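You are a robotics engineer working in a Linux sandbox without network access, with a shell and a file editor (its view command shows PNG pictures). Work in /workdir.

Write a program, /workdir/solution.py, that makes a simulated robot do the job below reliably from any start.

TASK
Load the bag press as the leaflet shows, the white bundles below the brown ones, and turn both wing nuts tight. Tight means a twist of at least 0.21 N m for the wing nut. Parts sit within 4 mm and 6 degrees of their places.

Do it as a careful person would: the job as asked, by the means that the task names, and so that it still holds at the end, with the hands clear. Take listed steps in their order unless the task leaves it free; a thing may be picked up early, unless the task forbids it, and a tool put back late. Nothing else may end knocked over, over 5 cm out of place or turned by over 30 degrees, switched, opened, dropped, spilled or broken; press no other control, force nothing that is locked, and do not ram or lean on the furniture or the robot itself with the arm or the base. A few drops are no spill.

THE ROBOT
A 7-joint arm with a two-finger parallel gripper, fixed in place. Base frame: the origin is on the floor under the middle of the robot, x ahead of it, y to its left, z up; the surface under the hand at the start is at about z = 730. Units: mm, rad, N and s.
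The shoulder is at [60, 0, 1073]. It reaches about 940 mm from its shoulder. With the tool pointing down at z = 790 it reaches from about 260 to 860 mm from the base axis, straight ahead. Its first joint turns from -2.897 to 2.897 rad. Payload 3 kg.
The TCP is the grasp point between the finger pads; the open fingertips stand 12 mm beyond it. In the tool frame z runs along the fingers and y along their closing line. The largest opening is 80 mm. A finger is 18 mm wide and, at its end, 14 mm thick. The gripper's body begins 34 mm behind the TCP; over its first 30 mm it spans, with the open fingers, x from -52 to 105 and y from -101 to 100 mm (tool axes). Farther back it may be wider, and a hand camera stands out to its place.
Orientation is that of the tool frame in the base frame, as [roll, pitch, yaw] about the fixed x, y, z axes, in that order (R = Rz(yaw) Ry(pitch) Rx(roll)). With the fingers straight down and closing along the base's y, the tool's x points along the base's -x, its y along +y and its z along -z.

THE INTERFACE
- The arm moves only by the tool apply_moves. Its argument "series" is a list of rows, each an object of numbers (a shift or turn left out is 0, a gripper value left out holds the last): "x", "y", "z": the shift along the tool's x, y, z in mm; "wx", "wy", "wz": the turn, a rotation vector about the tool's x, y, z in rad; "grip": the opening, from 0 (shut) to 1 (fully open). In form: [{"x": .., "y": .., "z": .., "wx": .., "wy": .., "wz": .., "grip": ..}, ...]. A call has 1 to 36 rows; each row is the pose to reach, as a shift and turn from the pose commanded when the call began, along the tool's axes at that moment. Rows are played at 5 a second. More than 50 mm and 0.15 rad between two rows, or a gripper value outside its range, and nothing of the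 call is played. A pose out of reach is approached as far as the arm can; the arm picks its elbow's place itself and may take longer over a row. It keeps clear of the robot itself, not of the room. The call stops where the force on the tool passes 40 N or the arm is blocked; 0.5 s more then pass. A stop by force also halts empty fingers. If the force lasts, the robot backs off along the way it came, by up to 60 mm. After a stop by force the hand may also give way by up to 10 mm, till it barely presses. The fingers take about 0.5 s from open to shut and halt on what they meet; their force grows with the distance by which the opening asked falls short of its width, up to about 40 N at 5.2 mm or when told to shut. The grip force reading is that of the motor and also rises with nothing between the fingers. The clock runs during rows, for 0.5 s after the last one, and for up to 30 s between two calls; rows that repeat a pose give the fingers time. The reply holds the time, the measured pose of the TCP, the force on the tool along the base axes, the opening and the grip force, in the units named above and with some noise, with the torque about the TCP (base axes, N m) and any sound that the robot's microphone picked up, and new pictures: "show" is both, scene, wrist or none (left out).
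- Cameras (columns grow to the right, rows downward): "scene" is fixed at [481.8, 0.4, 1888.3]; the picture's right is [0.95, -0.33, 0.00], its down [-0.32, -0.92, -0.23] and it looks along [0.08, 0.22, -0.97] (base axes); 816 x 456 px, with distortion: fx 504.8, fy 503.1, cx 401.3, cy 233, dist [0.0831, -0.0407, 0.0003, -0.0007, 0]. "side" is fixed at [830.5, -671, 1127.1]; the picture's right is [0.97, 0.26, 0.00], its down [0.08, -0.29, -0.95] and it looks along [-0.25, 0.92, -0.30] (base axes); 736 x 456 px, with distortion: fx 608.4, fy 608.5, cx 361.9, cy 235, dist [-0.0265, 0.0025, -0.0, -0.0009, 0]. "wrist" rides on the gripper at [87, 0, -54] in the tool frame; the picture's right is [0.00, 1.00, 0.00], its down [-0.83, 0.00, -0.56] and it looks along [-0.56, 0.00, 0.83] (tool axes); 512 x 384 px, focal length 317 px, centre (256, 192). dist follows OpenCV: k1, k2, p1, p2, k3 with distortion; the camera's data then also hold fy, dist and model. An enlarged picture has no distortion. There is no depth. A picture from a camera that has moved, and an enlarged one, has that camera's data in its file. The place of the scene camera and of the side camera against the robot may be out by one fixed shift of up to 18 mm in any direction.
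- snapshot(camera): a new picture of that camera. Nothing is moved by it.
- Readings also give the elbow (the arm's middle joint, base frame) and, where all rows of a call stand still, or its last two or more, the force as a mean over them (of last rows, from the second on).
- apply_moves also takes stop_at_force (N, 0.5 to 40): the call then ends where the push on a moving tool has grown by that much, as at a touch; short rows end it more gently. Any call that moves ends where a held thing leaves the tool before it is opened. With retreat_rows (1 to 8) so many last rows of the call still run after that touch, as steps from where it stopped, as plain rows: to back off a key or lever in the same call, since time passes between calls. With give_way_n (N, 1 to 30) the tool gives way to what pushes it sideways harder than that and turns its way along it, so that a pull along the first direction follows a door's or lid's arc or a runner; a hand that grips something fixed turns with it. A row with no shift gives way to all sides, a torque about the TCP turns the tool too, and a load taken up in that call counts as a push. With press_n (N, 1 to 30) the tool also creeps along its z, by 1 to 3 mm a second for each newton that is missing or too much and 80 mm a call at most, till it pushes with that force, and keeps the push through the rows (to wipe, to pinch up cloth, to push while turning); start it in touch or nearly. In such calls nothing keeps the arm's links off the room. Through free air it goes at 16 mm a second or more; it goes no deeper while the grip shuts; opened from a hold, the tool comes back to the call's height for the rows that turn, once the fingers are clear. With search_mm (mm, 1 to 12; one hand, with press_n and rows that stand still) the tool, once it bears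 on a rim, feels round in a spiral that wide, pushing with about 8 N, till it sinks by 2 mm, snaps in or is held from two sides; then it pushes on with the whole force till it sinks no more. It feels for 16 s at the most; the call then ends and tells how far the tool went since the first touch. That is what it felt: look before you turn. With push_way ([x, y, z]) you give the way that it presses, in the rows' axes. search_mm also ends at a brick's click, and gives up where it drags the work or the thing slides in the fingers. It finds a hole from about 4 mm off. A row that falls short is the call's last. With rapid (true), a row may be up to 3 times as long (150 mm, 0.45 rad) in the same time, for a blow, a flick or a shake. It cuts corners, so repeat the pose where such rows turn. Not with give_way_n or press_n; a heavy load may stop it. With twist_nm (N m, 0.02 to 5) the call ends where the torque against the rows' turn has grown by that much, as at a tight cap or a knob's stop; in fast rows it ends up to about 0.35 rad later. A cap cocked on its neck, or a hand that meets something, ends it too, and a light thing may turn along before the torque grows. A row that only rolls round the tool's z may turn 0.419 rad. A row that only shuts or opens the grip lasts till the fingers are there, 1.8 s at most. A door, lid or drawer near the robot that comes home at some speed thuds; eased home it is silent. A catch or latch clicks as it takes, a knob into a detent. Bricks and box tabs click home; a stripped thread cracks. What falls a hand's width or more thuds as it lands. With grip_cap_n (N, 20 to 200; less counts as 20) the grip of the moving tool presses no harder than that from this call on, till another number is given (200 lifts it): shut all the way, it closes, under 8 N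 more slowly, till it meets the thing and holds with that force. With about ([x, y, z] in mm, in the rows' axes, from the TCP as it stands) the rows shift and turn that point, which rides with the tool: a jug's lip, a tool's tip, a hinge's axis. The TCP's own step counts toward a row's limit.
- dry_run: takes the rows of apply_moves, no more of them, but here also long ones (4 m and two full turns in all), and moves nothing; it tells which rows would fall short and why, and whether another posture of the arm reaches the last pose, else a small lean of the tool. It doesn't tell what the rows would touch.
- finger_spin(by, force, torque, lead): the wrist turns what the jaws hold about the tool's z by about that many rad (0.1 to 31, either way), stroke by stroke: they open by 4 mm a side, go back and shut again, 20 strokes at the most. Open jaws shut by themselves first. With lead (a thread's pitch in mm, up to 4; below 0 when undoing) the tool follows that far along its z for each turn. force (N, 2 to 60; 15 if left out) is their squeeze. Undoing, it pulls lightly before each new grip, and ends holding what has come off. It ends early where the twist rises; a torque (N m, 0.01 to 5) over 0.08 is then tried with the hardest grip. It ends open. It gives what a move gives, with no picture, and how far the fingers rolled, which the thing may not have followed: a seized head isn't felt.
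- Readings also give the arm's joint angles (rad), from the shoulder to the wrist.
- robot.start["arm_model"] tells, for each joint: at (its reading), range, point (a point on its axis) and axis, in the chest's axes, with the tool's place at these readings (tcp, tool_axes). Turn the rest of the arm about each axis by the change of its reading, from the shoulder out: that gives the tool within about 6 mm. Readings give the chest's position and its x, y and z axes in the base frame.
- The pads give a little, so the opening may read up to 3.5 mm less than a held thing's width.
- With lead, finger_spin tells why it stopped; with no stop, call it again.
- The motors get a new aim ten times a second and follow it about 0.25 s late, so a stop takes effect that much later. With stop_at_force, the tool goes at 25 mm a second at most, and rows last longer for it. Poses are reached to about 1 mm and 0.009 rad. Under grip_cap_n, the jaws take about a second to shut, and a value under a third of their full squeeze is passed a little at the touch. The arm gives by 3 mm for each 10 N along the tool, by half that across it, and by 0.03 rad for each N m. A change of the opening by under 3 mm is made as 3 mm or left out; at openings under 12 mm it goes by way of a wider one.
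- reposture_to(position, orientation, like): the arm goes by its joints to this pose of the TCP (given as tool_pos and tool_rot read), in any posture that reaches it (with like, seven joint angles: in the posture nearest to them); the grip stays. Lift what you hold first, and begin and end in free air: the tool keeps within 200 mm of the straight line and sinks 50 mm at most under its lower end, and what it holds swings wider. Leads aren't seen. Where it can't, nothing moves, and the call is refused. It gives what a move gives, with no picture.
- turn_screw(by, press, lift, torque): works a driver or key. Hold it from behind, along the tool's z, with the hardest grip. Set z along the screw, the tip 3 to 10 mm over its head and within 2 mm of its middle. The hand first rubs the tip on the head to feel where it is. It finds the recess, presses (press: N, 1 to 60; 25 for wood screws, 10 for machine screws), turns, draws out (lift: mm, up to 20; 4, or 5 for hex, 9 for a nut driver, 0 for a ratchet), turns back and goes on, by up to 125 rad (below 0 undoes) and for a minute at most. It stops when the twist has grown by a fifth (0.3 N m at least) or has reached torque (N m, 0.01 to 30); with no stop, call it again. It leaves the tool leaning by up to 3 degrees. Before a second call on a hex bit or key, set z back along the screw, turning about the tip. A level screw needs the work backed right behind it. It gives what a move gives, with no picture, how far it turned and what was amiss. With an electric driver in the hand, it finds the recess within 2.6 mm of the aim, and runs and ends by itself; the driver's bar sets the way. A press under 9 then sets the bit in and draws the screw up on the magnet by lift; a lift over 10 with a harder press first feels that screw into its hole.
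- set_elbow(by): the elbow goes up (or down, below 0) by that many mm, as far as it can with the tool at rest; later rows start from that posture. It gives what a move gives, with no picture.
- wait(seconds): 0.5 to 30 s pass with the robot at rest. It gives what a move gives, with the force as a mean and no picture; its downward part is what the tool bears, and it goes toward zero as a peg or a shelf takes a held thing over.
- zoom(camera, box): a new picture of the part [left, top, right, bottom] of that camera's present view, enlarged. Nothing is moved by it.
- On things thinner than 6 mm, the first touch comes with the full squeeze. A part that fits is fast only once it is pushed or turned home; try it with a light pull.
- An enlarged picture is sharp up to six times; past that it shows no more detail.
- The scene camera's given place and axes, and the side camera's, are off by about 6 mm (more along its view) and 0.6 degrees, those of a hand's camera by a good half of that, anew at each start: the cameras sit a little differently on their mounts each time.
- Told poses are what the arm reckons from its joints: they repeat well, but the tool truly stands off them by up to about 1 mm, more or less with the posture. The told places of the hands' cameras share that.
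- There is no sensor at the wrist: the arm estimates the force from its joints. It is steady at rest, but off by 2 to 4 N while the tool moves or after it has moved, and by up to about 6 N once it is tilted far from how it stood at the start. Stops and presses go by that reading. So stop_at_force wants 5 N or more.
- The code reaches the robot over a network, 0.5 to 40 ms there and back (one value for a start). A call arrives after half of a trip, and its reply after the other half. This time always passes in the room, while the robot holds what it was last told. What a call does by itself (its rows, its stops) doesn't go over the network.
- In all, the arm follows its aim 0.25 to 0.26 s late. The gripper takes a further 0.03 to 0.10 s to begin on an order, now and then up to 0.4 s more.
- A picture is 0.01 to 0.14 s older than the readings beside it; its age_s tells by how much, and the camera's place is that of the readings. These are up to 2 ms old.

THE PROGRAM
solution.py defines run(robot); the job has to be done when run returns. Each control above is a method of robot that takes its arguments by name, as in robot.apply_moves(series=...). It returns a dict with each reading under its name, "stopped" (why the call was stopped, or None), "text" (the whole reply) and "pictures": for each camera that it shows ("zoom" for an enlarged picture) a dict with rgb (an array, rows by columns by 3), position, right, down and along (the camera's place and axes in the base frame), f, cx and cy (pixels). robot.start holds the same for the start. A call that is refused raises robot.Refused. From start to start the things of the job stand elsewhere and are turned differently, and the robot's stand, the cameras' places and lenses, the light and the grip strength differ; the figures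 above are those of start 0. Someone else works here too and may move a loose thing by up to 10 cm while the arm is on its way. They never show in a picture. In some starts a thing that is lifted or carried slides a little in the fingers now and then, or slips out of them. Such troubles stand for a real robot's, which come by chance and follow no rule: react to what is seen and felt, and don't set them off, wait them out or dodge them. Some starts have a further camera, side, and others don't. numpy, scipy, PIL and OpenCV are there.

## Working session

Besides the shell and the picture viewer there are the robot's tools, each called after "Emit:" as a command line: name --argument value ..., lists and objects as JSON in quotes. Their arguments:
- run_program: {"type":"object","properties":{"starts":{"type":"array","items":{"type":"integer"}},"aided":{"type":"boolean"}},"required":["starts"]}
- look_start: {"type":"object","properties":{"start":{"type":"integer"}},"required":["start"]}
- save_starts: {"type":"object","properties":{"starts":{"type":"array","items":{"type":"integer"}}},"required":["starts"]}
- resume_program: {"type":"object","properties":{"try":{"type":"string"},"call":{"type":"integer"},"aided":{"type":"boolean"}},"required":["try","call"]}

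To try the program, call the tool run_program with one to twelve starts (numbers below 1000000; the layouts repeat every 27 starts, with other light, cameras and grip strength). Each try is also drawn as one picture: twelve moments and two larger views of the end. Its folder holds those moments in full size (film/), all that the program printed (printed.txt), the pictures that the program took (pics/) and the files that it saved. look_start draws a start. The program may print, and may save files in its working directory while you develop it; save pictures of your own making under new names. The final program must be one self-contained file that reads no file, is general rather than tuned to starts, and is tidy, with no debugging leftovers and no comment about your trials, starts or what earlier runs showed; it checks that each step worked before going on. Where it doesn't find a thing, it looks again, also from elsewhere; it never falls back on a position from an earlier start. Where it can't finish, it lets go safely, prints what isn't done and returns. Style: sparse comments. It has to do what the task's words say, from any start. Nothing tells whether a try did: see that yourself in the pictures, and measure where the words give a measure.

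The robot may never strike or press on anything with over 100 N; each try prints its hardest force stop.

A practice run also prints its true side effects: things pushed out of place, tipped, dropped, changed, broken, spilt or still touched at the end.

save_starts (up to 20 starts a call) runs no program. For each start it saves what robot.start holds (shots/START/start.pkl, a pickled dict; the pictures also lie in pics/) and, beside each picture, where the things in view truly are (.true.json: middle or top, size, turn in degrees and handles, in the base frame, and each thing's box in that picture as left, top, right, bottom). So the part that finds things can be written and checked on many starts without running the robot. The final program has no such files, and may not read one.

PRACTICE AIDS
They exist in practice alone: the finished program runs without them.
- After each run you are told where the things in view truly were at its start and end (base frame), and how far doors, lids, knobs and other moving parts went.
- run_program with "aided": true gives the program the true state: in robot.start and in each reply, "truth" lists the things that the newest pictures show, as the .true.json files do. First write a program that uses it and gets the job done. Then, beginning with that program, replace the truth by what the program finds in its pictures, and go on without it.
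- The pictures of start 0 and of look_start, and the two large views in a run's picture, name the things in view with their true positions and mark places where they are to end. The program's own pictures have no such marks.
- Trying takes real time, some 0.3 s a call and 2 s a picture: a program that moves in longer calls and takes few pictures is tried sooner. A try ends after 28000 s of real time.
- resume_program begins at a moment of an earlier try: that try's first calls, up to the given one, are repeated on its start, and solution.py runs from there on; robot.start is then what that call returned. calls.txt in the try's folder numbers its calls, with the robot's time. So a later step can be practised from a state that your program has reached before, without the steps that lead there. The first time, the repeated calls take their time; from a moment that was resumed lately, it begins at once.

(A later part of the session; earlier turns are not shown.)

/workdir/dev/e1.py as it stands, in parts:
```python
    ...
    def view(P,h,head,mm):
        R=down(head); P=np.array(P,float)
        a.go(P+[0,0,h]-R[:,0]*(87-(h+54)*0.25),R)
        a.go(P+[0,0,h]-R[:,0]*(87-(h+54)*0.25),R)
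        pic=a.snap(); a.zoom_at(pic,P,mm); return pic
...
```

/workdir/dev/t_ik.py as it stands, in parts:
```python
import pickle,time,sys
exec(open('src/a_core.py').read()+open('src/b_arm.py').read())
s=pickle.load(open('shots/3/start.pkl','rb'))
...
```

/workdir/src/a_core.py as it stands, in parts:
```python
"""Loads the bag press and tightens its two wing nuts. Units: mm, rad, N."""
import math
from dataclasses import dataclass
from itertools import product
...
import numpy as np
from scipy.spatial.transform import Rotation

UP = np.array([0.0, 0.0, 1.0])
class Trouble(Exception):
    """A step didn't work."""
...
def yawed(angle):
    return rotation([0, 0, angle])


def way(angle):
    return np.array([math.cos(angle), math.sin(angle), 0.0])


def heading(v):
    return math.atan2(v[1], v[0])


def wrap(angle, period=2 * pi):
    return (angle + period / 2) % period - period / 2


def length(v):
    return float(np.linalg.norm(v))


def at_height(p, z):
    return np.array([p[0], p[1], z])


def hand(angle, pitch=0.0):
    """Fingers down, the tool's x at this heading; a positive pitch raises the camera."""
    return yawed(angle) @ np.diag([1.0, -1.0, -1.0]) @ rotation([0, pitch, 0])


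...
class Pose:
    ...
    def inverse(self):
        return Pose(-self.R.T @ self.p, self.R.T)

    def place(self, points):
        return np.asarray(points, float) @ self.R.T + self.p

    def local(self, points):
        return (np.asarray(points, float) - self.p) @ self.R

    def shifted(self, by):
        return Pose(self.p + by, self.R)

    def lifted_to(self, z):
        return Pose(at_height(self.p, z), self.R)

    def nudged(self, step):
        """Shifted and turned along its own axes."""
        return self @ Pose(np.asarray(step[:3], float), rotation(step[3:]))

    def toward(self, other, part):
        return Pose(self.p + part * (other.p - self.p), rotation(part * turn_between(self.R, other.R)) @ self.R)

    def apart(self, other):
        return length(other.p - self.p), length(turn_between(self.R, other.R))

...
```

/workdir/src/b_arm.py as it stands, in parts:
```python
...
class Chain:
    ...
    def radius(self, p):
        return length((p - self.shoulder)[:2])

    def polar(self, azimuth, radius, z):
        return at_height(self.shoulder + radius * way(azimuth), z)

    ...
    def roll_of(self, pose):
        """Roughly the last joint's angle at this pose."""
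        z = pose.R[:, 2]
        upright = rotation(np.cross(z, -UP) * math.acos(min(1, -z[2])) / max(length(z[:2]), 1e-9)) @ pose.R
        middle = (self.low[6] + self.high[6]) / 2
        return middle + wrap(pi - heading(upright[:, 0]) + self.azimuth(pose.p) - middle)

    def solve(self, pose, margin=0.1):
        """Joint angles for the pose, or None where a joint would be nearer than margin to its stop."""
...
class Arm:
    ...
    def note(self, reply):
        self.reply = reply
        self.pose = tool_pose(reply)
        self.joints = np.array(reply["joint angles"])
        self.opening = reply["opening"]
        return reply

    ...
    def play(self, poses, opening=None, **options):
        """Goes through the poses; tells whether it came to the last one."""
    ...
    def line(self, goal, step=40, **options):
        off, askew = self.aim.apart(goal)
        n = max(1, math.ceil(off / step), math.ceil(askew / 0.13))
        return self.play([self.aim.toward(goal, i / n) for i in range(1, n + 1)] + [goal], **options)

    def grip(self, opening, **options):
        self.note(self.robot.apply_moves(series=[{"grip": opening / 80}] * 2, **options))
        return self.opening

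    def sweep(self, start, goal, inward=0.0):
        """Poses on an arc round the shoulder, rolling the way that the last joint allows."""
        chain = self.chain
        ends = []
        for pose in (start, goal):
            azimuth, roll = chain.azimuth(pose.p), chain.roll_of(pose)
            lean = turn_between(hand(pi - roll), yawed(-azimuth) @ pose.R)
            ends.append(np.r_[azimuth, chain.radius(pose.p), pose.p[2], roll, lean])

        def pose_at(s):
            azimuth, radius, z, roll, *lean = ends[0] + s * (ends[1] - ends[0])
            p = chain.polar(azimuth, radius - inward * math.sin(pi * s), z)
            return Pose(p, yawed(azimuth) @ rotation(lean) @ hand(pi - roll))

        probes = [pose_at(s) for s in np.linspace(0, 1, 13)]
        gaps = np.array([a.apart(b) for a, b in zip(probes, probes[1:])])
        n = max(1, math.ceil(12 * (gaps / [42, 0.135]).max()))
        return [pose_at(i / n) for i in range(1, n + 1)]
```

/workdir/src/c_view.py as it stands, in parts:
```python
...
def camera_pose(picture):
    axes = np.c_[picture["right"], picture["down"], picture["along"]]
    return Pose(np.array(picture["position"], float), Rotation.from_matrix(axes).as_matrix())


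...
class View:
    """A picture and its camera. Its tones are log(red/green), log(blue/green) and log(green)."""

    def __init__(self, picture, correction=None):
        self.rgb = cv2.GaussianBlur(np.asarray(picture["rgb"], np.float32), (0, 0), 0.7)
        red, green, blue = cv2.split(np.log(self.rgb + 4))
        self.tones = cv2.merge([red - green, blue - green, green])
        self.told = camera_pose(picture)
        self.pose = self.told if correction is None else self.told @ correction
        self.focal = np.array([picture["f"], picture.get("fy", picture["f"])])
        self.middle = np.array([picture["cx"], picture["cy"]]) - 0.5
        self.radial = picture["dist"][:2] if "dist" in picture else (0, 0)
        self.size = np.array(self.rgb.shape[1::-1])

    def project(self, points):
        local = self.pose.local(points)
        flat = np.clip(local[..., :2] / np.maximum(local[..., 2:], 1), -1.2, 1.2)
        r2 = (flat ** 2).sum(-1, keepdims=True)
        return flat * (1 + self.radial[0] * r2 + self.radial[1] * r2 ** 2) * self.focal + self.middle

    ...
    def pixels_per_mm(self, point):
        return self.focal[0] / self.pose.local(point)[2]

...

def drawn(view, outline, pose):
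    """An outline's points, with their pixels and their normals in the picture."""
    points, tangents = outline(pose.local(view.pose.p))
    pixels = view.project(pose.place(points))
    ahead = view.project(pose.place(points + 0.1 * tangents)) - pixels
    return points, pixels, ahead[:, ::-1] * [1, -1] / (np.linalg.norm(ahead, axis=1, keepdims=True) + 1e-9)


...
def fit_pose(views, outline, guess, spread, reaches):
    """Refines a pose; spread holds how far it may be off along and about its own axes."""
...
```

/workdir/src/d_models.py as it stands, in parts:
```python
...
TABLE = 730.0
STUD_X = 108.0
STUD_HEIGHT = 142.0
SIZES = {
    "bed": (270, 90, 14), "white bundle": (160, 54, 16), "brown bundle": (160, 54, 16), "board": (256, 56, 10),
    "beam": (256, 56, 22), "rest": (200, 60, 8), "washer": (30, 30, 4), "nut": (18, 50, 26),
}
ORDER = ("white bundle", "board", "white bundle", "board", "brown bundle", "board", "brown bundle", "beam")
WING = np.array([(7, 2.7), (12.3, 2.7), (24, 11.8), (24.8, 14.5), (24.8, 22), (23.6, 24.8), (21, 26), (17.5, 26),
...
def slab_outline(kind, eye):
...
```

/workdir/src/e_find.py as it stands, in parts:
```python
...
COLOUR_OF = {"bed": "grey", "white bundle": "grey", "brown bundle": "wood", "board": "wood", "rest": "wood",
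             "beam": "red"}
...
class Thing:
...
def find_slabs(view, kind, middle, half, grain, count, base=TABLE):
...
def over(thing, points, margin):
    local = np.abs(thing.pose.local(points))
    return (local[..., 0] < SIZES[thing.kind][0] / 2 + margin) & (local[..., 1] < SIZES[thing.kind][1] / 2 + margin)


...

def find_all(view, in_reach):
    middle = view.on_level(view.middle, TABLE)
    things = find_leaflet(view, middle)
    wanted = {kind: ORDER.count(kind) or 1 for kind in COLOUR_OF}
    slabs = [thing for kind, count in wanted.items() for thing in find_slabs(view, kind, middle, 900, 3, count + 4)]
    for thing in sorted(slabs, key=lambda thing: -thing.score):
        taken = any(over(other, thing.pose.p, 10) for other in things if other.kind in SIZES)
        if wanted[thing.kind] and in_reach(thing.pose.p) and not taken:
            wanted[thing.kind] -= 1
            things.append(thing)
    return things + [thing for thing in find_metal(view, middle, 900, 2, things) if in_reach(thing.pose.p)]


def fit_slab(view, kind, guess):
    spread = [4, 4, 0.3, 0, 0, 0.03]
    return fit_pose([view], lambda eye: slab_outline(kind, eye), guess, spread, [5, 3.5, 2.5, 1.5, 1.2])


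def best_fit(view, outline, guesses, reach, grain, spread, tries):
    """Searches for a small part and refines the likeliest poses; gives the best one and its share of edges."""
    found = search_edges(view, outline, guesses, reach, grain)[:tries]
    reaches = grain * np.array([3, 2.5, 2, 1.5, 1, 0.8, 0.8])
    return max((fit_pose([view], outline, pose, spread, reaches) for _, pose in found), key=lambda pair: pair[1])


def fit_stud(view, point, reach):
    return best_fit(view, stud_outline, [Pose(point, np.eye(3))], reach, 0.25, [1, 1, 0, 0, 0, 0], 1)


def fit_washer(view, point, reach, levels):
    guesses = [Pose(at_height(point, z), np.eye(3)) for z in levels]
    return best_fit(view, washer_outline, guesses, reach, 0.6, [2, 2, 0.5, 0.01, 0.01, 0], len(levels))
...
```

```bash
cd /workdir; python3 - <<'EOF'
import re
def sub(path, old, new):
    s=open(path).read(); assert s.count(old)==1,(path,old,s.count(old)); open(path,'w').write(s.replace(old,new))
sub('src/a_core.py','import math\nfrom dataclasses','import heapq\nimport math\nfrom dataclasses')
sub('src/a_core.py','from scipy.spatial.transform','from scipy.optimize import least_squares\nfrom scipy.spatial.transform')
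open('src/a_core.py','a').write('''def frame(x=0.0, y=0.0, z=0.0, yaw=0.0):
    return Pose(np.array([x, y, z], float), yawed(yaw))


''')
sub('src/b_arm.py','''    def grip(self, opening, **options):
        self.note(self.robot.apply_moves(series=[{"grip": opening / 80}] * 2, **options))
        return self.opening
''','''    def move(self, goal, **options):
        if not self.line(goal, **options):
            raise Trouble(self.reply["stopped"] or "the arm fell short")

    def settle(self, goal):
        """Works off what is left of the way after a move."""
        self.move(goal)
        for _ in range(4):
            off, askew = self.pose.apart(goal)
            if off < 0.5 and askew < 0.004:
                return
            self.aim = self.pose.toward(self.aim, 0.3)
            self.play([goal] * 2)

    def lower(self, z, force):
        """Goes straight down to z; tells whether it got there without a touch."""
        goal = self.aim.lifted_to(z)
        reached = self.line(goal, step=20, stop_at_force=force)
        self.aim = goal.lifted_to(self.aim.p[2])
        return reached

    def grip(self, opening, **options):
        self.note(self.robot.apply_moves(series=[{"grip": opening / 80}] * 2, **options))
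        return self.opening

    def travel(self, path, opening=None):
        """Follows a long path, and brings the elbow back upright where it drifts."""
        n = math.ceil((len(path) + 1) / math.ceil((len(path) + 1) / 14))
        path = path + path[-1:]
        for first in range(0, len(path), n):
            part = path[first:first + n]
            self.play(part, opening)
            if self.reply["stopped"]:
                raise Trouble(self.reply["stopped"])
            joints = self.chain.solve(part[-1], 0.02)
            if joints is not None and np.abs(joints - self.joints).max() > (0.3 if first + n < len(path) else 0.12):
                self.reposture(part[-1], joints)
        off, askew = self.pose.apart(path[-1])
        if off > 6 or askew > 0.06:
            raise Trouble("the arm fell short")

    def reposture(self, pose, joints):
        angles = Rotation.from_matrix(pose.R).as_euler("xyz")
        try:
            self.note(self.robot.reposture_to(position=pose.p.tolist(), orientation=angles.tolist(),
                                              like=joints.tolist()))
        except self.robot.Refused:
            return
        self.aim = self.pose
''')
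sub('src/b_arm.py','def sweep(self, start, goal, inward=0.0):','def sweep(self, start, goal):')
sub('src/b_arm.py','''            p = chain.polar(azimuth, radius - inward * math.sin(pi * s), z)
            return Pose(p, yawed''','''            return Pose(chain.polar(azimuth, radius, z), yawed''')
sub('src/c_view.py','def __init__(self, picture, correction=None):','def __init__(self, picture):')
sub('src/c_view.py','''        self.told = camera_pose(picture)
        self.pose = self.told if correction is None else self.told @ correction
''','''        self.pose = self.told = camera_pose(picture)
''')
sub('src/c_view.py','''def drawn(view, outline, pose):''','''class Camera:
    """Its told pose is corrected by base, in the base frame, and by mount, in its own."""

    def __init__(self, robot, name):
        self.robot, self.name = robot, name
        self.base = self.mount = frame()

    def corrected(self, view):
        view.pose = self.base @ view.told @ self.mount
        return view

    def snapshot(self):
        return self.corrected(View(self.robot.snapshot(camera=self.name)["pictures"][self.name]))


class HandCamera(Camera):
    def __init__(self, arm):
        super().__init__(arm.robot, "wrist")
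        self.arm = arm
        self.lens = View(arm.robot.start["pictures"]["wrist"])
        self.eye = arm.pose.inverse() @ self.lens.told

    def pose_at(self, tool):
        return tool @ self.eye @ self.mount

    def zoom(self, point, radius):
        lens = self.lens
        lens.pose = self.pose_at(self.arm.pose)
        half = lens.size * np.clip(radius * lens.pixels_per_mm(point) / lens.size[1], 1 / 12, 1 / 2)
        middle = np.clip(lens.project(point), half, lens.size - half)
        box = np.r_[middle - half, middle + half].round().astype(int).tolist()
        return self.corrected(View(self.robot.zoom(camera=self.name, box=box)["pictures"]["zoom"]))


def drawn(view, outline, pose):''')
sub('src/d_models.py','''"nut": (18, 50, 26),
}''','''"nut": (18, 50, 26),
    "stud": (10, 10, STUD_HEIGHT), "metal": (44, 44, 20),
}''')
s=open('src/e_find.py').read()
a=s.index('def find_all('); b=s.index('def best_fit(')
s=s[:a]+'''def fit_slab(view, kind, guess):
    spread = [4, 4, 0.5, 0, 0, 0.03]
    return fit_pose([view], lambda eye: slab_outline(kind, eye), guess, spread, [5, 3.5, 2.5, 1.5, 1.2])


def find_all_slabs(view, middle, half, grain, wanted, likely):
    """Up to the wanted number of each kind, no two in one place."""
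    wanted, things = dict(wanted), []
    slabs = [thing for kind, count in wanted.items() if count
             for thing in find_slabs(view, kind, middle, half, grain, count + 4)]
    for thing in sorted(slabs, key=lambda thing: -thing.score):
        if wanted[thing.kind] and likely(thing) and not any(over(other, thing.pose.p, 10) for other in things):
            wanted[thing.kind] -= 1
            things.append(thing)
    return things


'''+s[b:]
open('src/e_find.py','w').write(s)
EOF
cat > src/f_room.py <<'EOF'
# ---------------------------------------------------------------- room for the hand

def skin(low, high, gap):
    """Points on the faces of a box."""
    points = np.array(list(product(*(np.linspace(a, b, math.ceil((b - a) / gap) + 1) for a, b in zip(low, high)))))
    return points[((points == low) | (points == high)).any(1)]


def skin_of(kind, gap=12):
    x, y, z = SIZES[kind]
    return skin((-x / 2, -y / 2, 0), (x / 2, y / 2, z), gap)


BODY = np.vstack([skin((-52, -101, -110), (52, 101, -34), 11), skin((52, -50, -90), (105, 50, -42), 11),
                  skin((105, -50, -90), (117, 50, -60), 12), skin((-50, -50, -260), (50, 50, -110), 13)])
FINGER = np.vstack([skin((-9, 0, -11), (9, 14, 12), 5), skin((-10, 0, -34), (10, 26, -11), 7)])
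LEAFLET_LEAN = radians(27)


def fingers(opening):
    one = FINGER + [0, opening / 2, 0]
    return np.vstack([one, one * [1, -1, 1]])


def tip_depth(pitch):
    """How far the fingertips stand under the TCP."""
    return 12 * math.cos(pitch) + 9 * abs(math.sin(pitch))


def box_of(thing):
    """The middle and the half sizes."""
    if thing.kind == "leaflet":
        return thing.pose.nudged([0, -6, 0, -LEAFLET_LEAN, 0, 0]) @ frame(0, 80, 150), np.array([222, 80, 160])
    half = np.array(SIZES[thing.kind]) / 2
    return thing.pose @ frame(z=half[2]), half


def middle_of(thing):
    return box_of(thing)[0].p


def clearance(points, things):
    least = 50.0
    for thing in things:
        middle, half = box_of(thing)
        beyond = np.abs(middle.local(points)) - half
        least = min(least, np.maximum(np.maximum(beyond[:, 0], beyond[:, 1]), beyond[:, 2]).min())
    return least


class Room:
    """What is known of the table. The parts of the press are posed in the frame of its bed."""

    def __init__(self):
        self.things = []
        self.bed = None
        self.parts = [Thing("bed", frame()), Thing("stud", frame(-STUD_X)), Thing("stud", frame(STUD_X))]
        self.area = None

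    def of(self, *kinds):
        return [thing for thing in self.things if thing.kind in kinds]

    def press(self):
        return [Thing(part.kind, self.bed @ part.pose) for part in self.parts] if self.bed else []

    def obstacles(self, but=None):
        return [thing for thing in self.things if thing is not but] + self.press()

    def top(self):
        """The height of the stack over the table."""
        return sum(SIZES[part.kind][2] for part in self.parts if part.kind in COLOUR_OF)

    def stud(self, end):
        return self.bed.place([end * STUD_X, 0, STUD_HEIGHT])

    def forget(self, thing):
        self.things = [other for other in self.things if other is not thing]

    def add(self, thing):
        """It takes the place of what was thought to lie there."""
        def replaced(old):
            if old.kind == "leaflet" or (old.kind in COLOUR_OF) != (thing.kind in COLOUR_OF):
                return False
            if thing.kind in COLOUR_OF:
                return over(thing, old.pose.p, 5)
            return length((middle_of(old) - middle_of(thing))[:2]) < 24

        self.things = [old for old in self.things if not replaced(old)] + [thing]

    def spare(self, tool, opening, but=None):
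        """The room that the hand has left at this pose, beyond a margin."""
        others, body = self.obstacles(but), tool.place(BODY)
        return min(clearance(tool.place(fingers(opening)), others) - 1.5, clearance(body, others) - 5,
                   body[:, 2].min() - TABLE - 4)

    def hidden(self, point, eye):
        """Whether the press stands between the two."""
        ray = (eye - point) / length(eye - point)
        return clearance(point + np.outer(np.arange(0, min(400, length(eye - point)), 5), ray), self.press()) < 1

    def mark_area(self):
        """The table reaches at least as far as the things on it."""
        slabs = self.of(*COLOUR_OF) + self.press()[:1]
        self.area = cv2.convexHull(np.float32(np.vstack([slab.pose.place(skin_of(slab.kind, 300)) for slab in slabs])[:, :2]))

    def inside(self, point):
        """How far the point lies within that area."""
        return cv2.pointPolygonTest(self.area, (float(point[0]), float(point[1])), True)


EOF
cat > src/g_plan.py <<'EOF'
# ---------------------------------------------------------------- planning

CARRY = TABLE + 195


@dataclass
class Grasp:
    tool: Pose
    opening: float
    width: tuple
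    pitch: float = 0.0


class Planner:
    def __init__(self, arm, camera, room):
        self.arm, self.chain, self.camera, self.room = arm, arm.chain, camera, room

    def reaches(self, *poses):
        return all(self.chain.solve(pose) is not None for pose in poses)

    def roll_to(self, pose):
        return abs(self.chain.roll_of(pose) - self.arm.joints[6])

    def best(self, options, but, enough=4.0, least=0.0):
        """Of (cost, grasp) pairs, the cheapest grasp that is in reach and has room; a tight one costs more."""
        rated = []
        for cost, grasp in sorted(options, key=lambda pair: pair[0]):
            if rated and cost >= min(rated)[0]:
                break
            spare = self.room.spare(grasp.tool, grasp.opening, but)
            if spare >= least and self.reaches(grasp.tool, grasp.tool.lifted_to(CARRY)):
                rated.append((cost + 5 * max(0, enough - spare), len(rated), grasp))
        return min(rated)[2] if rated else None

    def route(self, goal, load):
        """An arc to the goal; by way of the near side of the table where the direct one is tight."""
        start, chain = self.arm.aim, self.chain
        cloud, things = np.vstack([BODY[::3], load]), self.room.of("leaflet")
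        path = self.arm.sweep(start, goal)
        tight = min(20, *(clearance(pose.place(cloud), things) for pose in (start, goal))) - 1
        if all(clearance(pose.place(cloud), things) > tight and chain.solve(pose, 0.03) is not None for pose in path):
            return path
        near = [Pose(chain.polar(chain.azimuth(pose.p), min(chain.radius(pose.p), 540), max(pose.p[2], CARRY)),
                     hand(chain.azimuth(pose.p) + pi - chain.roll_of(pose))) for pose in (start, goal)]
        stops = [start, *near, goal]
        return [pose for a, b in zip(stops, stops[1:]) for pose in self.arm.sweep(a, b)]

    def viewpoints(self, point, angles=(), ahead=0.0):
        """Poses with the point in sight of the hand's camera, at these headings first."""
        chain = self.chain
        azimuth, z = chain.azimuth(point), max(CARRY, point[2] + 170)
        poses = sorted((Pose(at_height(point + ahead * way(a), z), hand(a)) for a in angles), key=self.roll_to)
        near = chain.polar(azimuth, min(chain.radius(point), 775), z)
        poses += [Pose(near, hand(azimuth + radians(turn))) for turn in (180, 250, 110, 300, 215, 145, 360)]
        for pose in poses:
            clear = self.room.spare(pose, 80) > 5 and not self.room.hidden(point, self.camera.pose_at(pose).p)
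            if clear and self.reaches(pose):
                yield pose

    def slab_grasp(self, slab, but, least=0.0):
        """The hand holds it off its middle, to fit between the studs with its camera."""
        width = (40, 56) if "bundle" in slab.kind else (52, 58.5)
        shifts = (20, 30, 40, 0, -20, -40) if slab.kind == "beam" else (20, 30, 40)
        options = []
        for end, shift, opening in product((0, pi), shifts, (68, 62)):
            along = slab.pose @ frame(yaw=end)
            tool = Pose(along.place([-shift, 0, 13.5]), along.R @ hand(0))
            if self.chain.radius(tool.p) < 800 - 3 * least:
                options.append((0.2 * abs(shift - 20) + 68 - opening + 0.3 * self.roll_to(tool), Grasp(tool, opening, width)))
        return self.best(options, but, least=least)

    def drag(self, slab):
        """A tool pose with the shut fingers on a slab, and the shifts that bring it to where it can be gripped."""
        top = slab.pose.place([0, 0, SIZES[slab.kind][2]])
        azimuth = self.chain.azimuth(top)
        gripped = {}
        for turn, pitch in ((180, 0), (0, 0), (90, 0), (270, 0), (0, 15), (0, 25), (180, -25), (0, 35)):
            R = hand(azimuth + radians(turn), radians(pitch))
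            tool = Pose(top - R @ [-9 * np.sign(pitch), 0, 12], R)
            if self.room.spare(tool, 0, slab) > 0 and self.reaches(tool, tool.lifted_to(CARRY)):
                shifts = self.slide(slab, tool, gripped)
                if shifts:
                    return tool, shifts
        raise Trouble(f"no room to get at the {slab.kind}")

    def slide(self, slab, tool, gripped, step=14):
        others, outline = self.room.obstacles(slab), slab.pose.place(skin_of(slab.kind))
        tight = min(8, clearance(outline, others) - 1)
        queue, done = [(0.0, [(0, 0)])], set()
        while queue and queue[0][0] < 80:
            cost, nodes = heapq.heappop(queue)
            node = nodes[-1]
            if node in done:
                continue
            done.add(node)
            shift = step * np.array([*node, 0])
            gap = clearance(outline + shift, others)
            if gap < tight or self.room.inside(slab.pose.p + shift) < min(25, self.room.inside(slab.pose.p)) - 25:
                continue
            if self.room.spare(tool.shifted(shift), 0, slab) < 0 or not self.reaches(tool.shifted(shift)):
                continue
            if node not in gripped:
                gripped[node] = self.slab_grasp(Thing(slab.kind, slab.pose.shifted(shift)), slab, least=6)
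            if gripped[node] and len(nodes) > 1:
                return [step * np.array([*node, 0]) for node in nodes[1:]]
            for i, j in product((-1, 0, 1), repeat=2):
                heapq.heappush(queue, (cost + math.hypot(i, j) * (1 + max(0, 18 - gap) / 8), nodes + [(node[0] + i, node[1] + j)]))
        return None

    def washer_grasp(self, washer):
        """On the rest it lies on a rib, which the fingertips may only pass by its sides."""
        rests = [rest for rest in self.room.of("rest") if washer.pose.p[2] > TABLE + 12]
        along = rests[0].pose.yaw if rests else 0.0
        options = []
        for turn in range(0, 360, 10):
            askew = abs(wrap(turn - 90, 180))
            tips = -2 if rests and askew <= 30 else 0.8
            tool = Pose(washer.pose.p + (12 + tips) * UP, hand(along + radians(turn)))
            options.append((5 * (tips > 0) + 0.05 * askew * bool(rests) + 0.3 * self.roll_to(tool), Grasp(tool, 40, (26, 32))))
        return self.best(options, washer)

    def over_nut(self, nut, point, angle, pitch):
        """With the fingertips just clear of what the nut lies on."""
        on_rest = [rest for rest in self.room.of("rest") if over(rest, middle_of(nut), 0)]
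        floor = TABLE + SIZES["rest"][2] * bool(on_rest)
        return Pose(at_height(point, floor + 1.6 + tip_depth(pitch)), hand(angle, pitch))

    def raising_grasp(self, nut, but):
        """A lying nut, by its wing tips and from its upper side."""
        options = []
        for turn, pitch in ((pi, 42), (pi, 35), (0, -26), (pi, 30), (0, -20)):
            tool = self.over_nut(nut, nut.pose.place([0, 0, 19]), heading(nut.pose.R[:, 2]) + turn, radians(pitch))
            options.append((len(options), Grasp(tool, 62, (45, 52), radians(pitch))))
        return self.best(options, but, enough=2)

    def loose_grasp(self, nut):
        """Any hold that will do to move a nut."""
        span = heading(nut.pose.R[:, 1])
        options = []
        for turn, pitch in product(range(0, 360, 15), (0, 15, -15, 25, -25, 33, 42)):
            askew = abs(wrap(turn - 90, 180))
            point = nut.pose.place([0, 0, 19 if askew < 20 else 11])
            tool = self.over_nut(nut, point, span + radians(turn), radians(pitch))
            cost = 0.2 * abs(pitch) + 0.3 * min(askew, 100 - askew)
            options.append((cost, Grasp(tool, 62 if askew < 70 else 46, (2, 54), radians(pitch))))
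        return self.best(options, nut)

    def standing_grasp(self, nut):
        options = []
        for end in (0, pi):
            tool = Pose(nut.pose.place([0, 0, 19]), hand(nut.pose.yaw + end))
            options.append((self.roll_to(tool), Grasp(tool, 62, (45, 52))))
        return self.best(options, nut)

    def free_spots(self):
        """Places on the table with room around them, the handiest first."""
        chain, room = self.chain, self.room
        azimuth = chain.azimuth(room.bed.p)
        spots = [chain.polar(azimuth + radians(turn), radius, TABLE + 5)
                 for turn in range(-60, 61, 5) for radius in range(420, 701, 40)]
        gaps = [min(gap_to(spot, thing) for thing in room.obstacles()) for spot in spots]
        rated = [(min(gap, 150) - 0.2 * abs(chain.radius(spot) - 540) - 0.03 * length(spot - self.arm.pose.p), spot)
                 for gap, spot in zip(gaps, spots) if gap > 60 and room.inside(spot) > 40]
        return [spot for _, spot in sorted(rated, key=lambda pair: -pair[0])]

    def setting_down(self, pitch, opening, suits=lambda tool: True):
        """A tool pose with this pitch, with the fingertips just over a free spot."""
        for spot in self.free_spots()[:12]:
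            poses = [Pose(at_height(spot, TABLE + 1.6 + tip_depth(pitch)), hand(radians(turn), pitch))
                     for turn in range(0, 360, 20)]
            for tool in sorted(poses, key=self.roll_to):
                easy = all(self.chain.solve(pose, 0.25) is not None for pose in (tool, tool.lifted_to(CARRY)))
                if easy and self.room.spare(tool.shifted(6 * UP), opening) > 0 and suits(tool):
                    return tool
        raise Trouble("no free place on the table")


EOF
python3 - <<'EOF'
s=open('/workdir/src/f_room.py').read()
a=s.index('def clearance('); b=s.index('class Room')
s=s[:a]+'''def gap_to(points, thing):
    middle, half = box_of(thing)
    x, y, z = (np.abs(middle.local(points)) - half).T
    return np.maximum(np.maximum(x, y), z).min()


def clearance(points, things):
    return min((gap_to(points, thing) for thing in things), default=math.inf)


'''+s[b:]
open('/workdir/src/f_room.py','w').write(s)
EOF
```

```text
(no output)
```

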